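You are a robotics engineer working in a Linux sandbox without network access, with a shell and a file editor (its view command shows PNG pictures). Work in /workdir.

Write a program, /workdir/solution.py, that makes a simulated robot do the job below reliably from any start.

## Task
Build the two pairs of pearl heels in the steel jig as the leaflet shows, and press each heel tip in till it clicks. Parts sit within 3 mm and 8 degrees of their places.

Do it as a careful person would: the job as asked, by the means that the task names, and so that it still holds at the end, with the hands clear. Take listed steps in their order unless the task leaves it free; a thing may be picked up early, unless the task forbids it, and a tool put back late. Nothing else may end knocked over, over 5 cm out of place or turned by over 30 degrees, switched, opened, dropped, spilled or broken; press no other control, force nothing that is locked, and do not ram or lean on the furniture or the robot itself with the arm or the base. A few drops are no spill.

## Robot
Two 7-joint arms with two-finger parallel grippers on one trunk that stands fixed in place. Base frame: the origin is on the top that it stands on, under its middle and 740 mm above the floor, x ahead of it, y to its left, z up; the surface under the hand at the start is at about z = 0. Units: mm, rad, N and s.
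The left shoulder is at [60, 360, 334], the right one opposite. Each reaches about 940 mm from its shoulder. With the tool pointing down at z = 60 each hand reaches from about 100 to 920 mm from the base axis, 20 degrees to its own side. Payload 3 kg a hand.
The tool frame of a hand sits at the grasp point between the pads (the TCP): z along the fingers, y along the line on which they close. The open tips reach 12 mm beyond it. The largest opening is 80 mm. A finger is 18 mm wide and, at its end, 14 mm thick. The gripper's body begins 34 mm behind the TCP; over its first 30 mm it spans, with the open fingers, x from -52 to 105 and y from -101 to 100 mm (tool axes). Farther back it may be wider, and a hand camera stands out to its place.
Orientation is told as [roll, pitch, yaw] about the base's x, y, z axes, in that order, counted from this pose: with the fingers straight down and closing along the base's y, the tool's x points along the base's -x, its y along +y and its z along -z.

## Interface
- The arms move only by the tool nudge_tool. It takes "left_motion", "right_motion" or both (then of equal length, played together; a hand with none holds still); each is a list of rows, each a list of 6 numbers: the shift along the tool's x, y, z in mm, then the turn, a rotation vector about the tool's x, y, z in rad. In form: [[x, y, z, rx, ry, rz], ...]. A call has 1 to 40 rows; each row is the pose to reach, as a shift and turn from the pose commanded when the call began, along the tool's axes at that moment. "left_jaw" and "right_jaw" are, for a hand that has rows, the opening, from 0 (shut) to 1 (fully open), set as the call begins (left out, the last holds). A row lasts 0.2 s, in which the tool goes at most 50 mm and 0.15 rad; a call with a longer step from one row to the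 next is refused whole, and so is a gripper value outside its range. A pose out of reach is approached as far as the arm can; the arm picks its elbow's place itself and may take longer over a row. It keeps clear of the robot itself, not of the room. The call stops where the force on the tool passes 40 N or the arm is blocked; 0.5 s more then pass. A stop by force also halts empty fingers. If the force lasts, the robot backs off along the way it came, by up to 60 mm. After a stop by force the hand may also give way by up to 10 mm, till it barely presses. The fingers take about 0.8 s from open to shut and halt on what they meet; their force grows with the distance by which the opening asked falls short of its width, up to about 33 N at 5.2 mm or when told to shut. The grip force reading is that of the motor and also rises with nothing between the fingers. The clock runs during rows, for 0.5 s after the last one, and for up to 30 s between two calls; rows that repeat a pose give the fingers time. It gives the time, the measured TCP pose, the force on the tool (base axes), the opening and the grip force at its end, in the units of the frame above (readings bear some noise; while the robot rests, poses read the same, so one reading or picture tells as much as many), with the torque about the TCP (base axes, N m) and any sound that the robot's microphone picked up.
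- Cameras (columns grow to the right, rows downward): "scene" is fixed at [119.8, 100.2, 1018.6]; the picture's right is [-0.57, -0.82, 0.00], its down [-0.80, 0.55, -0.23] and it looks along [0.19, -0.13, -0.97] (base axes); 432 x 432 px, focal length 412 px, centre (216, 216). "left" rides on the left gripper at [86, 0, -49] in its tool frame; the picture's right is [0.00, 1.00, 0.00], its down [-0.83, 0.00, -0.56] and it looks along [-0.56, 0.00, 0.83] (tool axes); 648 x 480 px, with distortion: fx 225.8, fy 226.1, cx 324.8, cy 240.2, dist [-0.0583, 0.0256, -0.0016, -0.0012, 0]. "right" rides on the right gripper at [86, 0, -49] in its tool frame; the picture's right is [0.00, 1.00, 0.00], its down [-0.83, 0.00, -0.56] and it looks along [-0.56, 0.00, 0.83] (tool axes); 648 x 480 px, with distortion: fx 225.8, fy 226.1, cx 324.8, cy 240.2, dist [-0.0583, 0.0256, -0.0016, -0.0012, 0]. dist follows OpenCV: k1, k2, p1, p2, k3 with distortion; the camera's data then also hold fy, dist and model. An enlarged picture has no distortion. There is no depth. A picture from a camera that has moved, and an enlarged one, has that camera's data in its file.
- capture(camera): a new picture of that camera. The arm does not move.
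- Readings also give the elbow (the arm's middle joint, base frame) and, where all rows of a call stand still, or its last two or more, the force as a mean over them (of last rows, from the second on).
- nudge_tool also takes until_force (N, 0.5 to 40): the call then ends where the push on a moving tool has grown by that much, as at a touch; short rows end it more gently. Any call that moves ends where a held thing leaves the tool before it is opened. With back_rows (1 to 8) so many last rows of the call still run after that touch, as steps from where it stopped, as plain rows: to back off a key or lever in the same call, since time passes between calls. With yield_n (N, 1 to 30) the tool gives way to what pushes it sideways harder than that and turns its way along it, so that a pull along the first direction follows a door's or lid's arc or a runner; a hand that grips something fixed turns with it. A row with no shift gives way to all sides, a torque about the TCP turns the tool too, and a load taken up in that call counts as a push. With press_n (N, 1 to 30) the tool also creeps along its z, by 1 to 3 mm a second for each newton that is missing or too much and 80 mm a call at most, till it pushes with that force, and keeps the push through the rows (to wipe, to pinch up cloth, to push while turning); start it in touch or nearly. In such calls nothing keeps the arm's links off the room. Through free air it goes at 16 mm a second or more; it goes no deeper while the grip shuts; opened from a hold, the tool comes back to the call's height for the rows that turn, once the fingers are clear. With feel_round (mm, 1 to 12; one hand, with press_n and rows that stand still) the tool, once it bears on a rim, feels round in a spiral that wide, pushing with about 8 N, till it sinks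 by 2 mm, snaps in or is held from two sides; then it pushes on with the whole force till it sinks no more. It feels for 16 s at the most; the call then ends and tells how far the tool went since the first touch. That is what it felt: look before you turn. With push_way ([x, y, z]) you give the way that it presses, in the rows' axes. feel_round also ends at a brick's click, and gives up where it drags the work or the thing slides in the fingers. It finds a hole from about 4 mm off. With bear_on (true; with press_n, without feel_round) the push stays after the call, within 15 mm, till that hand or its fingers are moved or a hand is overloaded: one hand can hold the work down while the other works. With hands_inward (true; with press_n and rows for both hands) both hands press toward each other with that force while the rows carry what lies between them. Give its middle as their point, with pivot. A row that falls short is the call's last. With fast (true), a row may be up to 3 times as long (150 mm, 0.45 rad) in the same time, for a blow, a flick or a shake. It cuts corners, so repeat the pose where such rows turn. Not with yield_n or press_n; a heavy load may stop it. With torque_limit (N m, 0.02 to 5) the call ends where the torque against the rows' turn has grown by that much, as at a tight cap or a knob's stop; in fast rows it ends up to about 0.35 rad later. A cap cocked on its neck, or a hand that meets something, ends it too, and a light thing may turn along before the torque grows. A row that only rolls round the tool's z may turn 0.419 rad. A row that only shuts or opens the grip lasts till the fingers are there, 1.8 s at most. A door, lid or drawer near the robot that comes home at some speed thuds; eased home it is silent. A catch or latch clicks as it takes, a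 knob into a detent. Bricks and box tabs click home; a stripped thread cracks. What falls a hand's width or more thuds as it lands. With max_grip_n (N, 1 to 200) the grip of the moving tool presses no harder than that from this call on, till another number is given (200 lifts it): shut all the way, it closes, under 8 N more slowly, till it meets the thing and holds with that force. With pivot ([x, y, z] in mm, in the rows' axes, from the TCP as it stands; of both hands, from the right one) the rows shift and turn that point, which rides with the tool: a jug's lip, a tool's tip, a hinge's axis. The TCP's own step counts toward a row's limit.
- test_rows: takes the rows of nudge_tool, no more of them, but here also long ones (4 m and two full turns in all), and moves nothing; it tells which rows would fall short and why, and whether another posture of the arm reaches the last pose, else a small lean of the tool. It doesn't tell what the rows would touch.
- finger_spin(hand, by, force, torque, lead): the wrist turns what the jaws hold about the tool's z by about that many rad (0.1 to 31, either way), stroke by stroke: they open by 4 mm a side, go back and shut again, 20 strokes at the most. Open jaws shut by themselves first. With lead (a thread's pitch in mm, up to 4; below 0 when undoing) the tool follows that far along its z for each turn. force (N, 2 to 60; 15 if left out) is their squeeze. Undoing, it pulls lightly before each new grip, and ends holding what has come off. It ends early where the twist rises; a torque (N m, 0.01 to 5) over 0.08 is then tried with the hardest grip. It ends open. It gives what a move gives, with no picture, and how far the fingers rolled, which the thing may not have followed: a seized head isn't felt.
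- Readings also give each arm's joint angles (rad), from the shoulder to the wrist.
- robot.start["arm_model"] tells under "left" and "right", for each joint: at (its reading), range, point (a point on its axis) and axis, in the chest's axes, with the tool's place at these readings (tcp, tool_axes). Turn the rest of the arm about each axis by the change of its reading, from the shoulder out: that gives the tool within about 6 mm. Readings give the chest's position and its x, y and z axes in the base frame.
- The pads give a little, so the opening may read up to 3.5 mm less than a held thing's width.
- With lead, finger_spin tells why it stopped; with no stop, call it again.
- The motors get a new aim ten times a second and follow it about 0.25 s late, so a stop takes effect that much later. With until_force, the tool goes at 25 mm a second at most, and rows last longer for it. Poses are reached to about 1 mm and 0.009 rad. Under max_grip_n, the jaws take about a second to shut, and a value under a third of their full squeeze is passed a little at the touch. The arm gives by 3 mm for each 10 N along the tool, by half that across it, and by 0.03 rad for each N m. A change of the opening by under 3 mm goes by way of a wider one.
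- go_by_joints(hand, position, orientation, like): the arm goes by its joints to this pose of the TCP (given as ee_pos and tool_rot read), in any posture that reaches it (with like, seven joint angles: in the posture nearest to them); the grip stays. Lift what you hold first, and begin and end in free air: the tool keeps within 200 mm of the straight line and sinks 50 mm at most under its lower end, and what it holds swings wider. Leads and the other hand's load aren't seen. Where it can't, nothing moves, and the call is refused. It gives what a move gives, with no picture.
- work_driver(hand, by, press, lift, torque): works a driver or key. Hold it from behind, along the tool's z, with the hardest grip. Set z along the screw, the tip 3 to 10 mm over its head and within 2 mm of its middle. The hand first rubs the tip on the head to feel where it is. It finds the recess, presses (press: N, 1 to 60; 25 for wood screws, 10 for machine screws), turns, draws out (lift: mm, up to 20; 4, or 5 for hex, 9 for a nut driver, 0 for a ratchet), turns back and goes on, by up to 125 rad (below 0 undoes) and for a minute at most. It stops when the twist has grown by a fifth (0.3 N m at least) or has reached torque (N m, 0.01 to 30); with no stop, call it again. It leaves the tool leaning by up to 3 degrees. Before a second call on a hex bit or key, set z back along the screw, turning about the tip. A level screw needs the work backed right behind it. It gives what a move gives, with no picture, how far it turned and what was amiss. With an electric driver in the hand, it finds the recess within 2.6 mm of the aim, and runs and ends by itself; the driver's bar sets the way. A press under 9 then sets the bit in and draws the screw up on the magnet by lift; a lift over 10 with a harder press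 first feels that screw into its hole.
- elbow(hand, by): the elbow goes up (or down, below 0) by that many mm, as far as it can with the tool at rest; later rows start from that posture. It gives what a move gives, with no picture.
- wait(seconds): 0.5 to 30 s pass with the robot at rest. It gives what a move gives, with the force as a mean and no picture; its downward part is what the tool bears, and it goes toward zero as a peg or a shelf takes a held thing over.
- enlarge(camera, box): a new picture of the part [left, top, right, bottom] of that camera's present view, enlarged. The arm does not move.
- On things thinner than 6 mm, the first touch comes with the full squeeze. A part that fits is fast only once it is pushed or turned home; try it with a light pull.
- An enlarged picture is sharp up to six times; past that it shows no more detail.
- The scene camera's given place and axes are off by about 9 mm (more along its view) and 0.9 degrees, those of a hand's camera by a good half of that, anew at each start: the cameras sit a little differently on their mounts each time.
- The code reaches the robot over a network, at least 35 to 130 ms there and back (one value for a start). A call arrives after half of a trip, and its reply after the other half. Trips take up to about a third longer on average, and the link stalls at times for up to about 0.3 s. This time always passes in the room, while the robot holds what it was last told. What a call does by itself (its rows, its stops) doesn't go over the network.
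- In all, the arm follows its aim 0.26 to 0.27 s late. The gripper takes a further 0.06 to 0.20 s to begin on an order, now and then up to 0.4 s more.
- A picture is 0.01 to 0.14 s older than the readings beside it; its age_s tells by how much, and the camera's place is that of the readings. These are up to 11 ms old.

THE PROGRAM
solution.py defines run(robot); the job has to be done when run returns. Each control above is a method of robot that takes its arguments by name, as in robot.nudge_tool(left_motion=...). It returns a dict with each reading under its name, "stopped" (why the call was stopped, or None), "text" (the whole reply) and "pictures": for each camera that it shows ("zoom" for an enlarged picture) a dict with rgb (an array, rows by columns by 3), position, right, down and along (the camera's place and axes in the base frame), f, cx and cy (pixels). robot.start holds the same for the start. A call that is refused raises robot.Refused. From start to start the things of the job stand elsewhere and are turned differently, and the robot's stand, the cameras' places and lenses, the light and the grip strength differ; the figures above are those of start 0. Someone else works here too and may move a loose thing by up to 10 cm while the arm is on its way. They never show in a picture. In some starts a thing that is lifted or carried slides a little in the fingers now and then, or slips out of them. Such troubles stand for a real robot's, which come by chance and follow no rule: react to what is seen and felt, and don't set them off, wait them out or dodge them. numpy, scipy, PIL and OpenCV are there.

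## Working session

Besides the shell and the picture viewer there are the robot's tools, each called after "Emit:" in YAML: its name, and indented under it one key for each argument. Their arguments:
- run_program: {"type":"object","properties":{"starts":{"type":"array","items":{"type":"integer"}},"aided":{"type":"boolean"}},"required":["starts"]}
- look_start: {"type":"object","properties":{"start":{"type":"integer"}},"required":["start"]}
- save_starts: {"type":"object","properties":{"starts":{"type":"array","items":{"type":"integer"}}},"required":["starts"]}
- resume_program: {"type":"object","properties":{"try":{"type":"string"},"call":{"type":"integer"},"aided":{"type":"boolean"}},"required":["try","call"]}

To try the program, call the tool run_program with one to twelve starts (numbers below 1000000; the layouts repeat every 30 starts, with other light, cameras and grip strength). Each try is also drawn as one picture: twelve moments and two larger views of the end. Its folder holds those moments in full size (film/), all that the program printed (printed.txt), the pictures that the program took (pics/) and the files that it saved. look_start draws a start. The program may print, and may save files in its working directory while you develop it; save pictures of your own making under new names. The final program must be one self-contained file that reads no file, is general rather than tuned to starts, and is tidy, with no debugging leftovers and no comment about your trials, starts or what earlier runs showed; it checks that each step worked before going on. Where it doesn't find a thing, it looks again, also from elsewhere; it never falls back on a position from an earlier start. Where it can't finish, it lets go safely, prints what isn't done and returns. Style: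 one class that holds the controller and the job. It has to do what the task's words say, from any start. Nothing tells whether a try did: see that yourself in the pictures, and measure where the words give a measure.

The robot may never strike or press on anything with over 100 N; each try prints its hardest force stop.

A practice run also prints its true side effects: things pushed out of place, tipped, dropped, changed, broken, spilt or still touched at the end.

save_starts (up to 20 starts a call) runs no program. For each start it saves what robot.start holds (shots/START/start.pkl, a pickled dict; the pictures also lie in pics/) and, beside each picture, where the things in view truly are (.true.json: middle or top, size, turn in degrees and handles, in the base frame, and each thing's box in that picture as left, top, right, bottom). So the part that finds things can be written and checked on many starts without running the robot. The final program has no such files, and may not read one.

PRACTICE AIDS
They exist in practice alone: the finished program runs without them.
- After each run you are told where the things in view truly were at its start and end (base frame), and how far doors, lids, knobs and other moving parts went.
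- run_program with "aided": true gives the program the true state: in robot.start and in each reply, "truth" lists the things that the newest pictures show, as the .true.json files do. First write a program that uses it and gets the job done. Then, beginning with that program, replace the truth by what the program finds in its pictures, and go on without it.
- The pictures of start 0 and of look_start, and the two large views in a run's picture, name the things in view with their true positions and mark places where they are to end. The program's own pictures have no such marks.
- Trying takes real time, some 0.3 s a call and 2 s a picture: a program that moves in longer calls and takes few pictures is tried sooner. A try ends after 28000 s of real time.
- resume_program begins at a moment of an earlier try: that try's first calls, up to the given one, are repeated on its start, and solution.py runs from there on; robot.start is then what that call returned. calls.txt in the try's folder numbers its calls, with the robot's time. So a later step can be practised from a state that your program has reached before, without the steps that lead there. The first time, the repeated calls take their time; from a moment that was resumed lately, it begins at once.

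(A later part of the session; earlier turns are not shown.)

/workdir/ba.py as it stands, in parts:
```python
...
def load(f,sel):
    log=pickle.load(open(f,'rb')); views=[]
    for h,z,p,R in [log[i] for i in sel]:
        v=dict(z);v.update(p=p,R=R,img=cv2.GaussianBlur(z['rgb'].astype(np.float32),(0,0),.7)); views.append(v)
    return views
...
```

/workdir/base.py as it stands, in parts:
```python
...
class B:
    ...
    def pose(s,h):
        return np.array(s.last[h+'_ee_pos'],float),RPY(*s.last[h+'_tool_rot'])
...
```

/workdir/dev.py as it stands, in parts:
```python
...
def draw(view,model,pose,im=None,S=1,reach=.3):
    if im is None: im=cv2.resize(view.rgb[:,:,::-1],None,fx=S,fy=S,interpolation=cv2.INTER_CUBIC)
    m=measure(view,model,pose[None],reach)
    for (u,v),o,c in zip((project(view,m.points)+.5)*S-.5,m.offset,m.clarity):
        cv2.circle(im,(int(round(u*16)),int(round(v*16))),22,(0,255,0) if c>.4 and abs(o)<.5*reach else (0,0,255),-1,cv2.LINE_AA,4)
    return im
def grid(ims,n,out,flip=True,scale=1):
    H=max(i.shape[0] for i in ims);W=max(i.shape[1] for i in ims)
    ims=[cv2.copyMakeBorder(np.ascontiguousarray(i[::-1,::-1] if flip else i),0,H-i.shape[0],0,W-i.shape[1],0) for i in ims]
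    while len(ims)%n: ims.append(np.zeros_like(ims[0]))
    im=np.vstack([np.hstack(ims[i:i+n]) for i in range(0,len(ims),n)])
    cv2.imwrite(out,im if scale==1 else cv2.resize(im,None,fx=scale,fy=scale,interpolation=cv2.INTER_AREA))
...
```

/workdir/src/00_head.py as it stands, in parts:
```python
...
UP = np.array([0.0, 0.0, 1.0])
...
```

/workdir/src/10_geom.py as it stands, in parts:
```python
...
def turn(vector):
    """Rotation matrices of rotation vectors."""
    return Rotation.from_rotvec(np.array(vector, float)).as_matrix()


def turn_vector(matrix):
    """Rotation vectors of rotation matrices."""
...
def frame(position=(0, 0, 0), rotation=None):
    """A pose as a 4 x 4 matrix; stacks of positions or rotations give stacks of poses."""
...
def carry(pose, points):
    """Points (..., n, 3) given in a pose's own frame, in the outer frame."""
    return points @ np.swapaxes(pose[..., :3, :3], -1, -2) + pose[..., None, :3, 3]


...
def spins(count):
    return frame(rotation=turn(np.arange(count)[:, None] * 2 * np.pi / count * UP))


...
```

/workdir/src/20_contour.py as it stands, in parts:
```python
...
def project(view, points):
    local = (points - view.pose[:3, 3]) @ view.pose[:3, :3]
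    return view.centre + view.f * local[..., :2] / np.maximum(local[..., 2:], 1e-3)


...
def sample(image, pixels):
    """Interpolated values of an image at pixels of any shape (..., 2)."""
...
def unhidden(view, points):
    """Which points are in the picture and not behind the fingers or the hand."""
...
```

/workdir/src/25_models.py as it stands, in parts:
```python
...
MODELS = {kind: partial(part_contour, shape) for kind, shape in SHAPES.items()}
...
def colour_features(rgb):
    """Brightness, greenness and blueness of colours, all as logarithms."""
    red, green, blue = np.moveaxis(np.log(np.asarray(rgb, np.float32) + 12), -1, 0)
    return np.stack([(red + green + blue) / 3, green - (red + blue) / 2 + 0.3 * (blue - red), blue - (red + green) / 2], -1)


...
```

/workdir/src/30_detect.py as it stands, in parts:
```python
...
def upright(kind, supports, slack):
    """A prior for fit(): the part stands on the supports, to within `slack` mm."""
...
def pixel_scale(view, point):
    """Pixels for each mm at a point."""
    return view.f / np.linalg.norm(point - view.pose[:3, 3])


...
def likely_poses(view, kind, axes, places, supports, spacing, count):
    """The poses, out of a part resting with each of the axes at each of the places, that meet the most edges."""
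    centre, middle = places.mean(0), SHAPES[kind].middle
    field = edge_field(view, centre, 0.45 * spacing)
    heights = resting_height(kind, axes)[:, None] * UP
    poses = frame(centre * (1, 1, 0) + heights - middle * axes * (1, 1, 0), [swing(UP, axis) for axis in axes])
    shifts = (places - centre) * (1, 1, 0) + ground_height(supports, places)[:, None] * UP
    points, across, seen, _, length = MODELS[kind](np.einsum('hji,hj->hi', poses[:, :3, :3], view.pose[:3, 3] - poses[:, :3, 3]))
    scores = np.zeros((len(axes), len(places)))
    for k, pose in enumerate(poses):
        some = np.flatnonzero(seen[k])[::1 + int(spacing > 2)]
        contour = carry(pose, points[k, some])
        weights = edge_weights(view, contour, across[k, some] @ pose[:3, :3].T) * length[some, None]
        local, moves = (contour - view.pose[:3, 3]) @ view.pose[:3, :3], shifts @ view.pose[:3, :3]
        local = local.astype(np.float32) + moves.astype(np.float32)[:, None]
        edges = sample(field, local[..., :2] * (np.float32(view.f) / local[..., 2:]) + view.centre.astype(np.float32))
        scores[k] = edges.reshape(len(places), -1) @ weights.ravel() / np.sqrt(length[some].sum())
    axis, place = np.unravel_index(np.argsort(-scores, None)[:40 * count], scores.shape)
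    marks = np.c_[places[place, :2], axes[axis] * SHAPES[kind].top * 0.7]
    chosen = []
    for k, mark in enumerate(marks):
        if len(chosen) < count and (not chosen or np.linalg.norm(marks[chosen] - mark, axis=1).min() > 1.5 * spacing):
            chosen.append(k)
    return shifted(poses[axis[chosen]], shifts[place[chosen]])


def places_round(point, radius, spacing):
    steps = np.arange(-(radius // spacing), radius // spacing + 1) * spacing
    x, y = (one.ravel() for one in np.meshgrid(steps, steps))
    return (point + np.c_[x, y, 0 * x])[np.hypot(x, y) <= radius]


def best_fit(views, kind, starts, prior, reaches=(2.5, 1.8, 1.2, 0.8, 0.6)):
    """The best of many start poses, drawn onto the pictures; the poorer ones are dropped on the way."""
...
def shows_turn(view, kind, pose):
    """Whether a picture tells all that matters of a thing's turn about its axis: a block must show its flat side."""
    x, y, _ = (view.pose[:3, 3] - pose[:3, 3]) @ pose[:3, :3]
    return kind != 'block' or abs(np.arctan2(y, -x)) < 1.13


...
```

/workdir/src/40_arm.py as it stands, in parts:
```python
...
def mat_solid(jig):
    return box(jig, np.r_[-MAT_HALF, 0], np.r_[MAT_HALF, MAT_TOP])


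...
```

View /workdir/v/a.png

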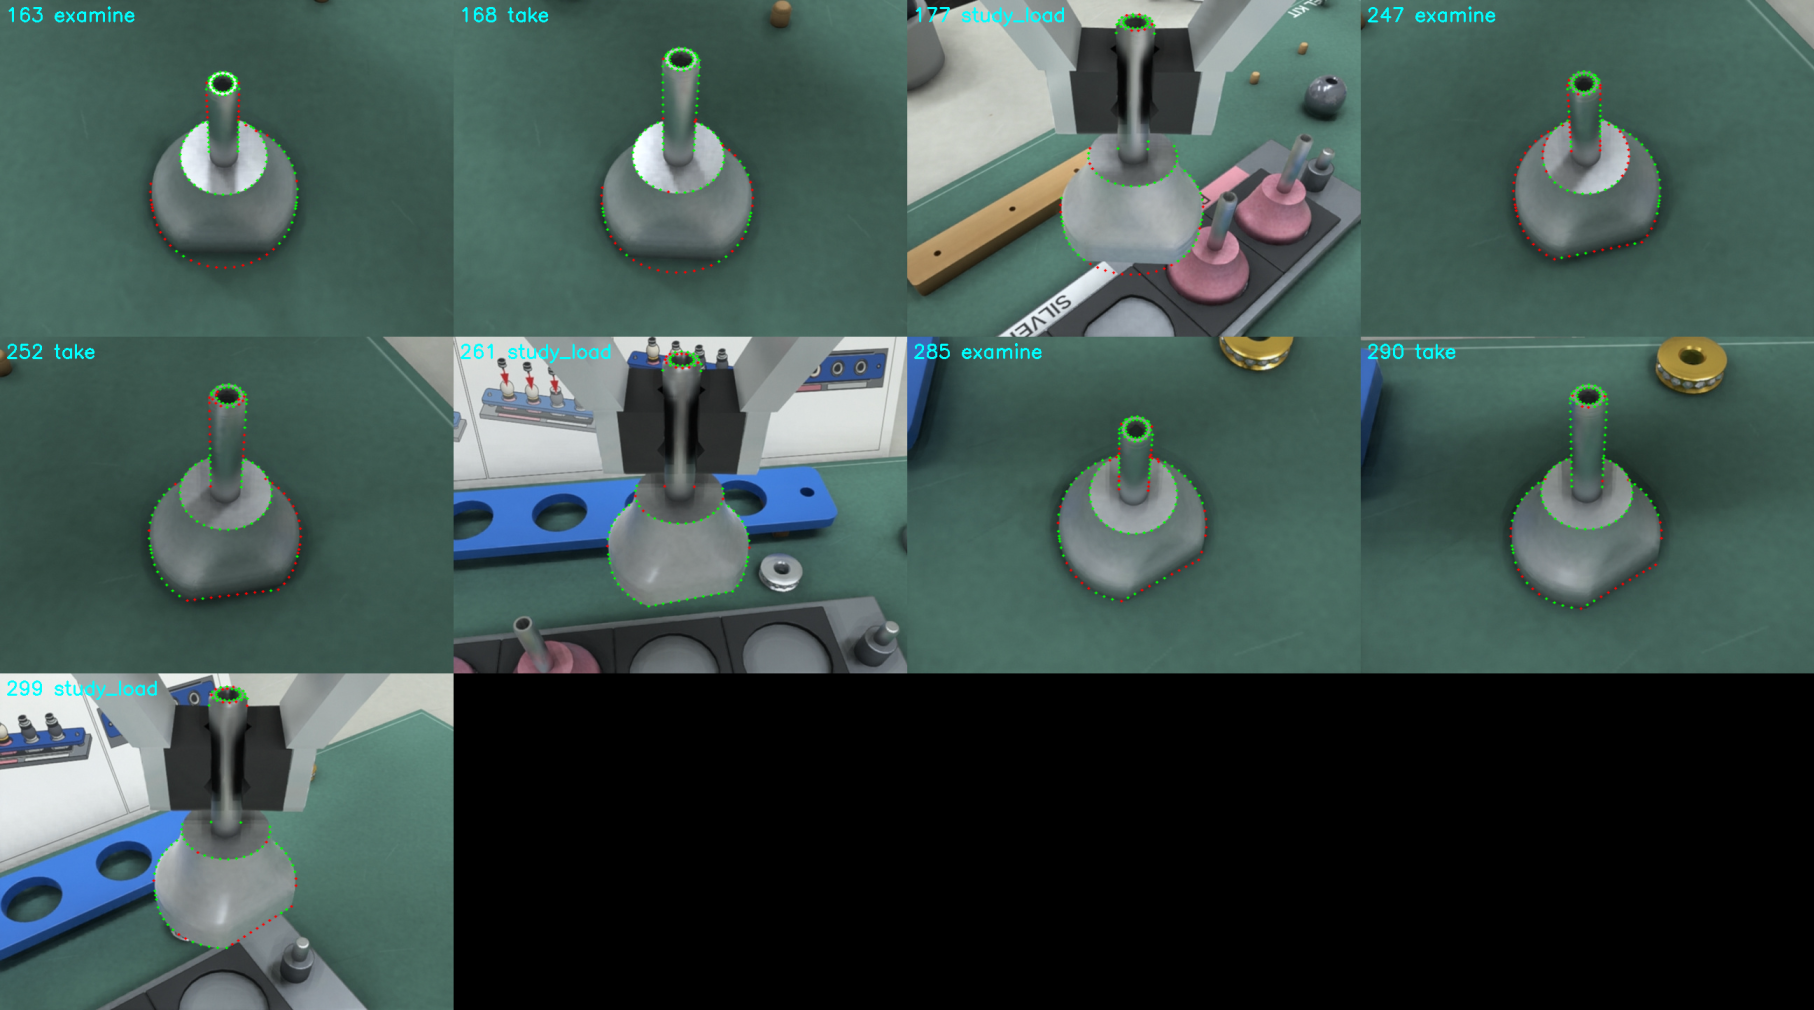

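```bash
cd /workdir && ls shots | tr '\n' ' '; ls shots/7 shots/7/pics; python -c "
import json,glob
for f in glob.glob('shots/7/pics/*.true.json'):
    d=json.load(open(f)); print(f, type(d), (d.keys() if isinstance(d,dict) else ''))
    for t in (d['things'] if isinstance(d,dict) else d):
        if 'block' in t['name']: print(t)
"; ls runs/024_start7; cat w/e2.py; grep -n "def colour_features" -A8 src/*.py; grep -n "def grasps" -A32 src/45_grips.py; ls -d runs/*/views.pkl | tr '\n' ' '
```

```text
0 1 10 11 12 13 14 15 16 17 18 19 2 3 4 5 6 7 8 9 shots/7:
pics
start.pkl

shots/7/pics:
000_left.json
000_left.png
000_left.true.json
000_right.json
000_right.png
000_right.true.json
000_scene.json
000_scene.png
000_scene.true.json
shots/7/pics/000_scene.true.json <class 'dict'> dict_keys(['time_s', 'things'])
{'name': 'pink heel block', 'centre': [246.0, 320.0, 39.0], 'size': [44.0, 40.0, 60.0], 'yaw': -123.0, 'tilt': 0, 'foot_top_z': [9.0, 69.0], 'box': [62, 194, 82, 214]}
{'name': 'pink heel block', 'centre': [284.0, -310.0, 39.0], 'size': [44.0, 40.0, 60.0], 'yaw': 101.0, 'tilt': 0, 'foot_top_z': [9.0, 69.0], 'box': [344, 182, 365, 201]}
{'name': 'silver heel block', 'centre': [428.0, -208.0, 39.0], 'size': [44.0, 40.0, 60.0], 'yaw': -55.0, 'tilt': 0, 'foot_top_z': [9.0, 69.0], 'box': [299, 120, 319, 139]}
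{'name': 'silver heel block', 'centre': [318.0, 336.0, 39.0], 'size': [44.0, 40.0, 60.0], 'yaw': 150.0, 'tilt': 0, 'foot_top_z': [9.0, 69.0], 'box': [56, 161, 77, 181]}
shots/7/pics/000_right.true.json <class 'dict'> dict_keys(['time_s', 'things'])
{'name': 'pink heel block', 'centre': [246.0, 320.0, 39.0], 'size': [44.0, 40.0, 60.0], 'yaw': -123.0, 'tilt': 0, 'foot_top_z': [9.0, 69.0]}
{'name': 'pink heel block', 'centre': [284.0, -310.0, 39.0], 'size': [44.0, 40.0, 60.0], 'yaw': 101.0, 'tilt': 0, 'foot_top_z': [9.0, 69.0], 'box': [267, -1, 301, 45]}
{'name': 'silver heel block', 'centre': [428.0, -208.0, 39.0], 'size': [44.0, 40.0, 60.0], 'yaw': -55.0, 'tilt': 0, 'foot_top_z': [9.0, 69.0], 'box': [340, 124, 368, 153]}
{'name': 'silver heel block', 'centre': [318.0, 336.0, 39.0], 'size': [44.0, 40.0, 60.0], 'yaw': 150.0, 'tilt': 0, 'foot_top_z': [9.0, 69.0]}
shots/7/pics/000_left.true.json <class 'dict'> dict_keys(['time_s', 'things'])
{'name': 'pink heel block', 'centre': [246.0, 320.0, 39.0], 'size': [44.0, 40.0, 60.0], 'yaw': -123.0, 'tilt': 0, 'foot_top_z': [9.0, 69.0]}
{'name': 'pink heel block', 'centre': [284.0, -310.0, 39.0], 'size': [44.0, 40.0, 60.0], 'yaw': 101.0, 'tilt': 0, 'foot_top_z': [9.0, 69.0]}
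{'name': 'silver heel block', 'centre': [428.0, -208.0, 39.0], 'size': [44.0, 40.0, 60.0], 'yaw': -55.0, 'tilt': 0, 'foot_top_z': [9.0, 69.0]}
{'name': 'silver heel block', 'centre': [318.0, 336.0, 39.0], 'size': [44.0, 40.0, 60.0], 'yaw': 150.0, 'tilt': 0, 'foot_top_z': [9.0, 69.0]}
calls.txt
film
film.png
log.txt
pics
printed.txt
solution.py
states.pkl
views.pkl
_ready = HeelBuilder.get_ready
def get_ready(b):
    if b.jig is None:
        _ready(b)
        for t in b.things: log(t.kind, t.colour, t.pose[:3, 3], t.pose[:3, 2], '%.2f' % t.trust)
        checkpoint(b, 'ready')
HeelBuilder.get_ready = get_ready
_carry_out = HeelBuilder.carry_out
def carry_out(b, step):
    if not step.done:
        _carry_out(b, step); checkpoint(b, 'done %d' % b.steps.index(step) if 0 else 'done'); save_views(b) if 0 else None
HeelBuilder.carry_out = carry_out
def run(robot):
    b = builder(robot)
    try:
        b.build()
    except Exception:
        log(traceback.format_exc()); print(traceback.format_exc()[-300:])
    checkpoint(b, 'end'); save_views(b)
src/25_models.py:117:def colour_features(rgb):
src/25_models.py-118-    """Brightness, greenness and blueness of colours, all as logarithms."""
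src/25_models.py-119-    red, green, blue = np.moveaxis(np.log(np.asarray(rgb, np.float32) + 12), -1, 0)
src/25_models.py-120-    return np.stack([(red + green + blue) / 3, green - (red + blue) / 2 + 0.3 * (blue - red), blue - (red + green) / 2], -1)
src/25_models.py-121-
src/25_models.py-122-
src/25_models.py-123-def spot_jig(view):
src/25_models.py-124-    """The level pose at which the jig's pattern on the green mat best matches a picture, and how well."""
src/25_models.py-125-    corner, pixel = np.array([100.0, -800.0]), 2.0
28:def grasps(kind, pose, columns):
29-    """Tool poses from which a resting part can be taken, cheapest first: tool, cost, lean and spin about the part.
30-
31-    columns: the balls of the arms' feet. Near them few grasps have room, so more are tried.
32-    """
33-    poses, leans, costs = grips(kind, bool(np.linalg.norm(columns[:, :2] - pose[:2, 3], axis=1).min() < 180))
34-    level = spun_toward(pose, np.cross(UP, pose[:3, 2]) + (0, 1e-3, 0))
35-    tools = (level @ spins(24)[:, None] @ inverse(poses)).reshape(-1, 4, 4)
36-    spin, index = np.divmod(np.arange(len(tools)), len(poses))
37-    tilt, bank = angle_between(tools[:, :3, 2], -UP), abs(tools[:, 2, 1])
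38-    gaps = hull_gaps(tools, columns)
39-    costs = costs[index] + 0.5 * tilt + 1.2 * tilt ** 2 + 2 * bank + 0.15 * np.maximum(20 - gaps, 0)
40-    if kind == 'block':
41-        costs += 0.6 * np.maximum(tools[:, :3, 0] @ pose[:3, 0], 0)
42-    return [Record(tool=tools[k], cost=costs[k], lean=leans[index[k]], spin=spin[k])
43-            for k in np.argsort(costs) if tilt[k] < 1.1 and bank[k] < 0.45 and gaps[k] > LEAST_GAP]
44-
45-
46-def keeper_grasps(thing, jig):
47-    """Grasps across the keeper, with the hand leaning away from the leaflet."""
48-    level = thing.pose @ spins(2)[int(thing.pose[:3, 0] @ jig[:3, 0] < 0)]
49-    plans = []
50-    for lean in (0.0, 0.06, 0.09, 0.12, 0.15):
51-        for opening in (58, 62, 66):
52-            for y in (0, -58, 58):
53-                for spin, yaw in enumerate((np.pi / 2, -np.pi / 2)):
54-                    axes = turn((0, -lean, 0)) @ tool_axes(yaw=yaw)
55-                    far_tip = np.array([KEEPER_HALF[0] + 3, y, max(lean * 20 - 5.5, MAT_TOP + 2 + lean * 80 - level[2, 3])])
56-                    tool = level @ frame(far_tip - axes @ (0, np.sign(axes[0, 1]) * opening / 2, 12), axes)
57-                    plans.append(Record(tool=tool, opening=opening, lean=lean, spin=(spin, y, opening),
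58-                                        cost=2 * lean + abs(y) / 58 + (opening - 58) / 12))
59-    return plans
60-
runs/010_start0/views.pkl runs/012_start0/views.pkl runs/013_start0/views.pkl runs/014_start0/views.pkl runs/015_start0/views.pkl runs/016_start0/views.pkl runs/017_start1/views.pkl runs/017_start2/views.pkl runs/017_start7/views.pkl runs/017_start8/views.pkl runs/019_start11/views.pkl runs/019_start12/views.pkl runs/019_start15/views.pkl runs/019_start16/views.pkl runs/019_start3/views.pkl runs/019_start4/views.pkl runs/019_start5/views.pkl runs/019_start6/views.pkl runs/021_start16/views.pkl runs/021_start3/views.pkl runs/021_start4/views.pkl runs/022_start3/views.pkl runs/022_start4/views.pkl runs/022_start6/views.pkl runs/023_start1/views.pkl runs/023_start12/views.pkl runs/023_start16/views.pkl runs/023_start3/views.pkl runs/023_start4/views.pkl runs/023_start6/views.pkl runs/024_start0/views.pkl runs/024_start10/views.pkl runs/024_start13/views.pkl runs/024_start2/views.pkl runs/024_start7/views.pkl runs/024_start8/views.pkl runs/024_start9/views.pkl 
```

```bash
cd /workdir && export OMP_NUM_THREADS=1 OPENBLAS_NUM_THREADS=1; cat > w/t2.py <<'E'
from dev import *
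import json,os
out=[]
for run in sorted(glob.glob('runs/02[34]*/views.pkl')+glob.glob('runs/019*/views.pkl')):
    r=run.split('/')[1]; s=int(r.split('start')[1])
    T=[t for t in json.load(open(f'shots/{s%30}/pics/000_scene.true.json'))['things'] if 'block' in t['name']]
    d=pickle.load(open(run,'rb'))
    for v in d['views']:
        if v.by in('examine','take') and getattr(v,'fits',None) and v.fits[0][0]=='block':
            p=v.fits[0][1]
            for t in T:
                if np.linalg.norm(np.array(t['centre'][:2])-p[:2,3])<5 and p[2,2]>.99:
                    true=frame(p[:3,3],turn(UP*np.radians(t['yaw']+90)))
                    x,y,z=(v.pose[:3,3]-p[:3,3])@true[:3,:3]
                    out.append(Record(run=r,view=v,pose=p,true=true,colour=t['name'][:4],az=np.degrees(np.arctan2(y,-x)),el=np.degrees(np.arctan2(z,np.hypot(x,y))),
                       err=np.degrees(turn_vector(p[:3,:3]@true[:3,:3].T)[2]),dist=np.linalg.norm([x,y,z]),jig=d['jig']))
pickle.dump(out,open('w/blocks.pkl','wb'))
print(len(out))
for o in out:
    if shows_turn(o.view,'block',o.pose) and abs(o.err)>3 or shows_turn(o.view,'block',o.true) and abs(o.err)>3 or o.view.by=='take' and abs(o.err)>3:
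        print(o.run,o.view.n,o.view.by,o.colour,'az %.0f el %.0f dist %.0f err %.1f'%(o.az,o.el,o.dist,o.err),shows_turn(o.view,'block',o.pose))
E
./py w/t2.py
```

```text
152
019_start11 207 take silv az -118 el 52 dist 158 err -17.7 False
019_start12 180 take silv az -98 el 58 dist 159 err 13.1 False
019_start3 156 take silv az -158 el 43 dist 148 err -75.9 False
019_start4 131 take pink az 154 el 41 dist 143 err -34.9 False
019_start4 301 examine silv az 11 el 66 dist 230 err -12.3 True
019_start4 306 take silv az 10 el 58 dist 173 err -12.3 True
019_start5 291 take silv az -86 el 52 dist 156 err 5.2 False
019_start6 143 take pink az -168 el 84 dist 185 err 5.6 False
023_start12 181 examine silv az -1 el 64 dist 219 err 3.2 True
023_start12 185 take silv az -43 el 59 dist 160 err 3.2 True
023_start3 192 examine silv az 47 el 85 dist 262 err 3.2 True
023_start3 197 take silv az 69 el 84 dist 197 err 3.2 False
024_start10 158 examine silv az 37 el 68 dist 225 err -3.0 True
024_start10 163 take silv az 35 el 60 dist 165 err -3.0 True
024_start13 157 examine silv az -40 el 68 dist 221 err -4.8 True
024_start13 162 take silv az -37 el 60 dist 162 err -4.8 True
024_start7 163 examine silv az -1 el 64 dist 217 err -135.3 False
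024_start7 168 take silv az -0 el 59 dist 171 err -135.3 False
024_start7 285 examine silv az 35 el 67 dist 229 err -4.1 True
024_start7 290 take silv az 38 el 59 dist 171 err -4.1 True
024_start8 111 examine pink az 61 el 69 dist 228 err -6.7 True
024_start8 116 take pink az 52 el 61 dist 169 err -6.7 True
```

```bash
cd /workdir && export OMP_NUM_THREADS=1 OPENBLAS_NUM_THREADS=1; cat > w/t3.py <<'E'
from dev import *
out=pickle.load(open('w/blocks.pkl','rb'))
sel=[o for o in out if (o.run,o.view.n) in [('024_start7',168),('019_start4',306),('024_start13',162),('024_start8',116)]]
ims=[];row2=[];row3=[]
for o in sel:
    v=o.view; v.rgb=cv2.imdecode(v.jpg,1)
    c=project(v,o.true[:3,3]).astype(int); h=150
    cut=lambda im: cv2.resize(im[max(c[1]-h,0):c[1]+h,c[0]-h:c[0]+h],(450,450))
    g=(255*(v.rgb[:,:,::-1]/255.)**.6).astype(np.uint8)
    ims.append(cut(g))
    f=cv2.GaussianBlur(colour_features(v.rgb),(0,0),1.5)
    row2.append(cut(cv2.cvtColor(np.clip(f[...,1]*600+60,0,255).astype(np.uint8),cv2.COLOR_GRAY2BGR)))
    row3.append(cut(draw(v,MODELS['block'],o.true,g.copy(),reach=.8)))
grid(ims+row2+row3,4,'v/a.png')
E
./py w/t3.py
```

```text
(no output)
```

View /workdir/v/a.png

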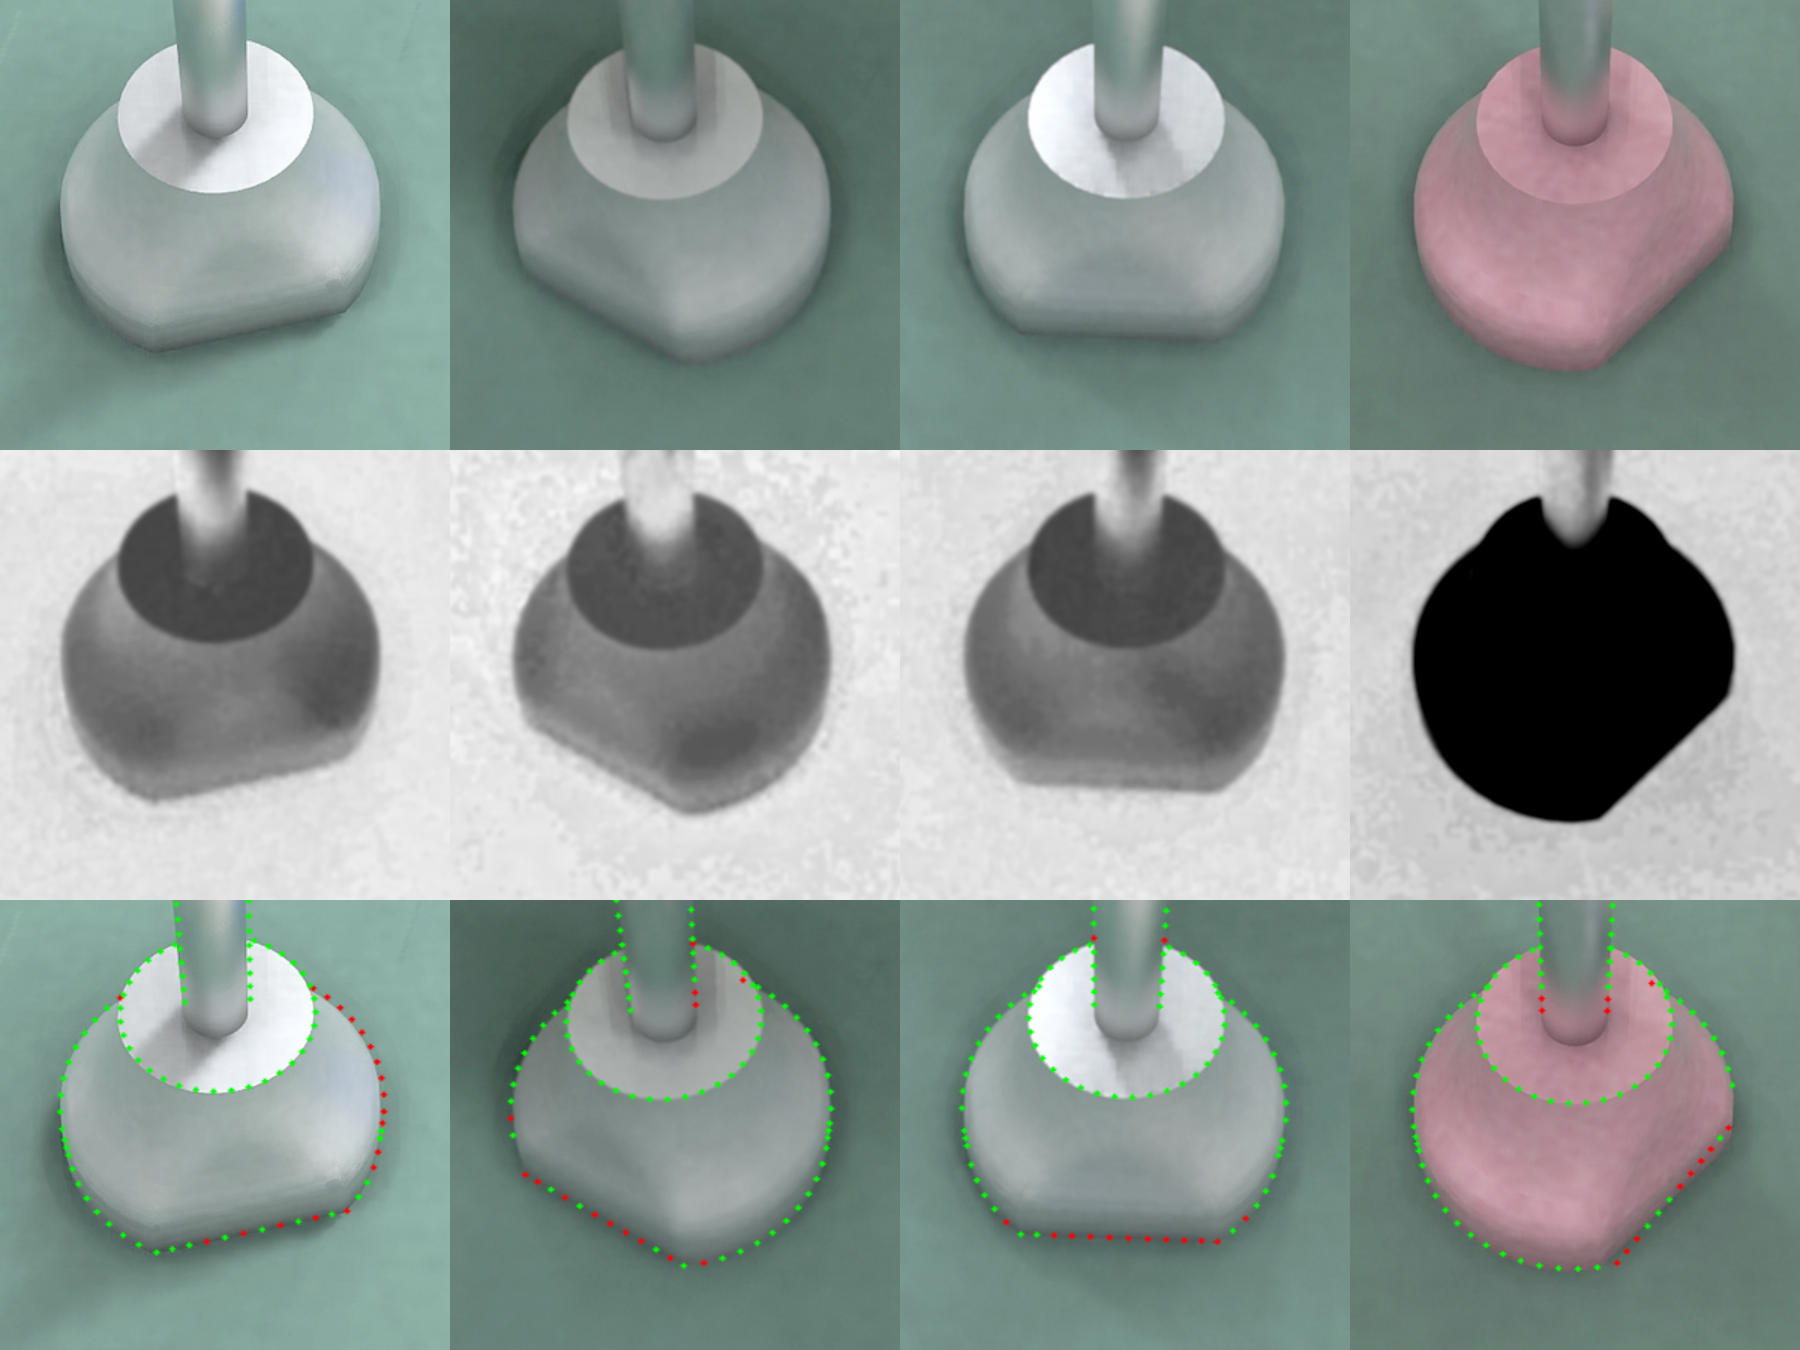

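```bash
cd /workdir && export OMP_NUM_THREADS=1 OPENBLAS_NUM_THREADS=1; cat > w/t2.py <<'E'
from dev import *
import json,os
out=[]
for run in sorted(glob.glob('runs/02[34]*/views.pkl')+glob.glob('runs/019*/views.pkl')):
    r=run.split('/')[1]; s=int(r.split('start')[1])
    T=[t for t in json.load(open(f'shots/{s%30}/pics/000_scene.true.json'))['things'] if 'block' in t['name']]
    d=pickle.load(open(run,'rb'))
    for v in d['views']:
        if v.by in('examine','take'):
            for t in T:
                if np.linalg.norm(np.array(t['centre'][:2])-v.point[:2])<30:
                    v.rgb=cv2.imdecode(v.jpg,1); sup=[mat_solid(d['jig'])]
                    true=frame(np.r_[t['centre'][:2],t['foot_top_z'][0]],turn(UP*np.radians(t['yaw']+90)))
                    f=best_fit([v],'block',likely_poses(v,'block',UP[None],places_round(true[:3,3],6,1.5),sup,1.5,4),upright('block',sup,.5))
                    v.rgb=None; v.blurs={}
                    if f.share<.5: continue
                    p=f.pose; true[:3,3]=p[:3,3]
                    x,y,z=(v.pose[:3,3]-p[:3,3])@true[:3,:3]
                    out.append(Record(run=r,view=v,pose=p,true=true,colour=t['name'][:4],az=np.degrees(np.arctan2(y,-x)),el=np.degrees(np.arctan2(z,np.hypot(x,y))),
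                       err=np.degrees(turn_vector(p[:3,:3]@true[:3,:3].T)[2]),dist=np.linalg.norm([x,y,z]),jig=d['jig'],share=f.share))
pickle.dump(out,open('w/blocks.pkl','wb'))
print(len(out))
E
time ./py w/t2.py; grep -n "def spins" -A6 src/10_geom.py; grep -n "def spun_toward" -A8 src/10_geom.py; grep -n "turn_known\|shows_turn" src/*.py | cut -c1-200
```

```text
277
64:def spins(count):
65-    return frame(rotation=turn(np.arange(count)[:, None] * 2 * np.pi / count * UP))
66-
67-
68-def spun_toward(pose, side):
69-    """The pose turned about its own z axis till its y axis comes nearest to a direction."""
70-    x, y, _ = side @ pose[:3, :3]
68:def spun_toward(pose, side):
69-    """The pose turned about its own z axis till its y axis comes nearest to a direction."""
70-    x, y, _ = side @ pose[:3, :3]
71-    return pose @ frame(rotation=turn(UP * np.arctan2(-x, y)))
72-
73-
74-def tool_axes(roll=0.0, pitch=0.0, yaw=0.0):
75-    return Rotation.from_euler('xyz', [roll, pitch, yaw]).as_matrix() @ TOOL_DOWN
76-
src/30_detect.py:206:def shows_turn(view, kind, pose):
src/30_detect.py:218:    return pose if shows_turn(views[-1], thing.kind, thing.pose) else spun_toward(pose, thing.pose[:3, 1])
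src/60_find.py:26:        found.turn_known = shows_turn(view, found.kind, found.pose)
src/60_find.py:29:            if unmoved and thing.turn_known and not shows_turn(view, thing.kind, thing.pose):
src/60_find.py:30:                found.pose, found.turn_known = spun_toward(found.pose, thing.pose[:3, 1]), True
src/70_pick.py:123:            if step and not thing.turn_known and self.stand_over(hand, middle, 200, flat_side, spread=0.45):
src/70_pick.py:136:        log('take', thing.kind, thing.colour, 'trust %.2f sup %.2f' % (thing.trust, support(view, thing.kind, thing.pose, 0.8)), before, middle_of(thing.kind, thing.pose) - before, 
src/80_place.py:12:        spin = 0 if shows_turn(view, thing.kind, expected) else 0.002
real	1m41.237s
user	1m33.396s
sys	0m9.216s
```

```bash
cd /workdir && export OMP_NUM_THREADS=1 OPENBLAS_NUM_THREADS=1; cat > w/t4.py <<'E'
from dev import *
import time
out=pickle.load(open('w/blocks.pkl','rb'))
def flat_side(view,pose,d=1.0):
    poses=pose@spins(180)
    points,across,seen,_,length=MODELS['block'](np.einsum('hji,hj->hi',poses[:,:3,:3],view.pose[:3,3]-poses[:,:3,3]))
    seen&=points[...,2]<15
    points,across=carry(poses,points),across@np.swapaxes(poses[:,:3,:3],1,2)
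    green=cv2.GaussianBlur(colour_features(view.rgb)[...,1],(0,0),0.4*pixel_scale(view,pose[:3,3]))
    contrast=sample(green,project(view,points+d*across))-sample(green,project(view,points-d*across))
    seen[seen]=unhidden(view,points[seen])
    level=max(np.percentile(contrast[seen],30),0.03)
    scores=((np.clip(contrast/level,0,1)-1)*seen)@length
    scores=sum(np.roll(scores,k) for k in range(-2,3))/5
    scores=np.roll(scores,-(best:=scores.argmax()))
    return poses[best],scores[0]-scores[15:-14].max(),level
R=[]
t=time.time()
for o in out:
    v=o.view; v.rgb=cv2.imdecode(v.jpg,1)
    p,m,l=flat_side(v,o.pose); v.rgb=None
    e=np.degrees(turn_vector(p[:3,:3]@o.true[:3,:3].T)[2])
    R.append((o.colour=='silv',abs(o.az),o.el,o.dist,o.err,e,m,l,shows_turn(v,'block',o.pose)))
R=np.array(R,float); print((time.time()-t)/len(R))
np.save('w/R.npy',R)
for c in (0,1):
  for lo,hi in ((0,30),(30,65),(65,90),(90,120),(120,150),(150,181)):
    s=R[(R[:,0]==c)&(R[:,1]>=lo)&(R[:,1]<hi)]
    print(c,lo,hi,len(s),'old',np.percentile(abs(s[:,4]),[50,90,100]),'new',np.percentile(abs(s[:,5]),[50,90,100]),'margin',np.percentile(s[:,6],[0,10,50,100]),'level',np.percentile(s[:,7],[0,50]))
for m in (2,3,4,6,8,10): s=R[R[:,6]>m]; print(m,len(s),np.percentile(abs(s[:,5]),[50,90,99,100]))
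s=R[R[:,8]>0]; print('old known',len(s),np.percentile(abs(s[:,4]),[50,90,99,100]))
E
./py w/t4.py
```

```text
0.07474146250783321
0 0 30 37 old [0.29 0.74 5.2 ] new [0.29 0.67 1.27] margin [12.43 14.68 21.24 22.8 ] level [0.14 0.34]
0 30 65 50 old [  0.58   6.21 146.38] new [0.61 2.94 6.71] margin [ 7.7  11.95 15.13 22.68] level [0.1  0.24]
0 65 90 9 old [ 1.19 10.73 11.46] new [0.81 1.68 2.56] margin [ 7.46  8.1   8.61 13.63] level [0.07 0.16]
0 90 120 17 old [ 2.   18.87 47.05] new [1.36 8.48 9.63] margin [ 0.52  3.54  8.03 10.34] level [0.07 0.19]
0 120 150 10 old [ 9.09 17.54 20.99] new [ 4.16 26.43 32.99] margin [0.05 0.43 6.67 9.4 ] level [0.24 0.36]
0 150 181 12 old [12.31 83.37 85.02] new [ 8.07 50.33 85.94] margin [0.   0.13 4.43 9.44] level [0.03 0.35]
1 0 30 30 old [ 0.52  3.79 18.64] new [  1.23  96.67 119.9 ] margin [ 1.97  7.11 18.09 21.44] level [0.03 0.08]
1 30 65 48 old [  1.87  19.01 168.42] new [  0.98 110.06 172.42] margin [ 0.19  4.21 14.39 19.34] level [0.03 0.09]
1 65 90 18 old [ 1.25  2.03 12.82] new [  1.34  73.1  120.2 ] margin [ 3.33  6.59  8.5  12.92] level [0.03 0.04]
1 90 120 13 old [ 2.05 24.28 30.5 ] new [ 4.38 42.94 56.15] margin [ 0.32  0.8   5.82 12.35] level [0.03 0.09]
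1 120 150 10 old [ 3.37 14.41 20.76] new [11.72 21.79 85.07] margin [0.04 0.45 6.01 9.38] level [0.03 0.08]
1 150 181 23 old [ 7.46 50.19 72.28] new [  3.46  67.67 104.28] margin [ 0.02  0.11  5.69 20.04] level [0.03 0.1 ]
2 252 [  0.92  38.53 118.89 126.93]
3 249 [  0.82  41.06 118.95 126.93]
4 242 [  0.8   14.73 119.09 126.93]
6 228 [  0.76  14.42 116.67 120.2 ]
8 192 [  0.62   9.09  91.58 113.28]
10 163 [  0.57   6.7   90.34 113.28]
old known 159 [ 0.56  4.29 19.35 35.07]
```

```bash
cd /workdir && export OMP_NUM_THREADS=1 OPENBLAS_NUM_THREADS=1; cat > w/t5.py <<'E'
from dev import *
out=pickle.load(open('w/blocks.pkl','rb')); R=np.load('w/R.npy')
ims=[]
for o,r in zip(out,R):
    if abs(r[5])>6 and r[6]>6 or abs(r[4])>10 and r[8]:
        print(o.run,o.view.n,o.view.by,r)
        v=o.view; v.rgb=cv2.imdecode(v.jpg,1)
        c=project(v,o.true[:3,3]).astype(int); h=int(pixel_scale(v,o.true[:3,3])*38)
        im=draw(v,MODELS['block'],o.true,v.rgb[:,:,::-1].copy(),reach=.8)
        im=cv2.resize(im[max(c[1]-h,0):c[1]+h,max(c[0]-h,0):c[0]+h],(260,260))
        cv2.putText(im,'%s %d'%(o.run[:3]+o.run[9:],v.n),(5,20),0,.6,(255,255,0),1); ims.append(im)
grid(ims,7,'v/a.png',flip=False)
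E
./py w/t5.py
```

```text
019_start12 191 examine [  1.   179.94  89.3  341.21 -17.16 -15.16  20.04   0.09   0.  ]
019_start12 196 examine [  1.    58.58  67.72 217.99 -15.84 -15.84   9.25   0.08   0.  ]
019_start12 201 take [  1.    61.71  58.99 159.91 -15.88 -15.88   7.4    0.05   0.  ]
019_start15 43 examine [  1.   140.09  70.41 362.2  -13.7  -11.7    9.38   0.11   0.  ]
019_start15 254 examine [  1.    38.21  69.07 222.37   0.1  -83.9    7.53   0.03   1.  ]
019_start15 259 take [  1.    29.65  61.46 162.74   0.07 -71.93  12.94   0.03   1.  ]
019_start3 150 examine [  1.   167.54  56.98 196.48 -45.41 -67.41  10.68   0.03   0.  ]
019_start3 152 examine [  1.   167.53  56.99 196.38 -45.53 -61.53  16.63   0.03   0.  ]
019_start3 348 examine [  1.    64.84  85.27 261.9   -2.06 107.94   7.97   0.03   1.  ]
019_start3 349 examine [  1.    64.86  85.26 261.91  -2.03 105.97   7.05   0.03   1.  ]
019_start3 354 take [  1.    66.59  83.96 197.    -1.8  120.2    7.42   0.03   1.  ]
019_start4 300 examine [  1.    10.7   66.26 230.64 -12.21  -0.21  20.84   0.09   1.  ]
019_start4 301 examine [  1.    10.7   66.26 230.64 -18.64  -0.64  20.57   0.1    1.  ]
019_start4 339 examine [  1.    35.63  61.88 214.68 -35.07   0.93  19.33   0.11   1.  ]
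019_start5 60 examine [   1.      0.35   66.75  370.55    0.41 -103.59    9.54    0.03    1.  ]
019_start5 286 examine [  1.    85.75  62.41 211.12   1.24 -12.76   6.62   0.03   0.  ]
019_start5 291 take [  1.    85.86  51.61 156.06   1.54 -14.46  12.92   0.03   0.  ]
019_start6 77 examine [  0.   169.67  72.77 356.71  19.16   7.16   7.54   0.28   0.  ]
023_start1 38 examine [  1.    34.2   68.47 366.71  15.04   1.04  12.6    0.08   1.  ]
023_start1 264 examine [  1.    31.27  72.71 236.06  18.45 -83.55   3.36   0.03   1.  ]
023_start16 169 examine [  1.     0.49  63.84 217.76   0.55 -95.45   7.16   0.03   1.  ]
023_start3 155 examine [  1.   176.01  57.07 197.6  -54.98 -74.98  11.9    0.03   0.  ]
023_start3 157 examine [   1.     25.61   68.64  218.22    0.1  -119.9     6.6     0.03    1.  ]
023_start3 161 take [  1.    82.45  60.2  176.37  -1.5   12.5    9.12   0.03   0.  ]
023_start3 197 take [  1.    70.81  83.8  196.88  -2.08 117.92   7.62   0.03   0.  ]
023_start4 58 examine [  0.   104.02  68.86 365.01   2.    -8.     9.49   0.09   0.  ]
023_start4 145 examine [  0.   103.79  68.72 365.6   -7.63  -9.63   9.74   0.08   0.  ]
023_start4 192 examine [  1.   129.3   72.33 357.28  -2.41 -14.41   6.43   0.11   0.  ]
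023_start4 195 examine [  0.   103.48  68.77 365.46  -7.21  -9.21  10.06   0.07   0.  ]
023_start6 185 take [  1.    33.42  67.87 180.39 -13.74   0.26  18.75   0.11   1.  ]
024_start0 60 examine [   1.      6.84   63.67  379.61    0.72 -113.28   13.31    0.03    1.  ]
024_start0 190 examine [  1.    62.46  58.94 181.7    0.96 -41.04  12.53   0.03   1.  ]
024_start0 195 examine [  1.    62.46  58.94 181.67   0.85 -41.15  12.12   0.03   1.  ]
024_start0 200 take [  1.    72.58  43.91 130.33   1.13 -12.87  11.55   0.03   0.  ]
024_start10 51 examine [  1.    46.11  74.04 354.97 -16.86   1.14  18.5    0.1    1.  ]
024_start10 158 examine [  1.    36.85  68.26 224.51 -20.33   1.67  15.77   0.09   1.  ]
024_start2 57 examine [  1.    44.08  67.83 368.16  -0.51 -76.51   6.06   0.03   1.  ]
024_start2 76 examine [  1.   112.6   75.24 352.55  -1.79  10.21  12.35   0.03   0.  ]
024_start2 157 examine [  1.     2.64  78.19 257.4   -0.3  -90.3   11.05   0.03   1.  ]
024_start2 158 examine [  1.     2.63  78.19 257.39  -0.39 -90.39  10.69   0.03   1.  ]
024_start2 163 take [  1.    11.21  74.53 193.23  -0.4  -88.4   12.43   0.03   1.  ]
024_start7 43 examine [  1.    46.44  69.8  363.09  16.46   0.46  17.25   0.08   1.  ]
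024_start7 161 examine [  1.   100.06  67.22 229.44   1.14  -6.86  11.7    0.1    0.  ]
024_start7 163 examine [  1.     0.95  64.01 217.52  10.78  -1.22  18.41   0.08   1.  ]
024_start8 99 examine [  0.    45.71  89.63 340.88  -8.53  -6.53  21.9    0.25   1.  ]
024_start8 111 examine [  0.    61.47  68.62 226.86  -6.71  -6.71  14.35   0.24   1.  ]
024_start8 116 take [  0.    52.15  60.62 168.21  -6.65  -6.65  14.15   0.33   1.  ]
024_start9 67 examine [  1.    55.71  83.91 339.46   0.07   6.07  16.38   0.12   1.  ]
```

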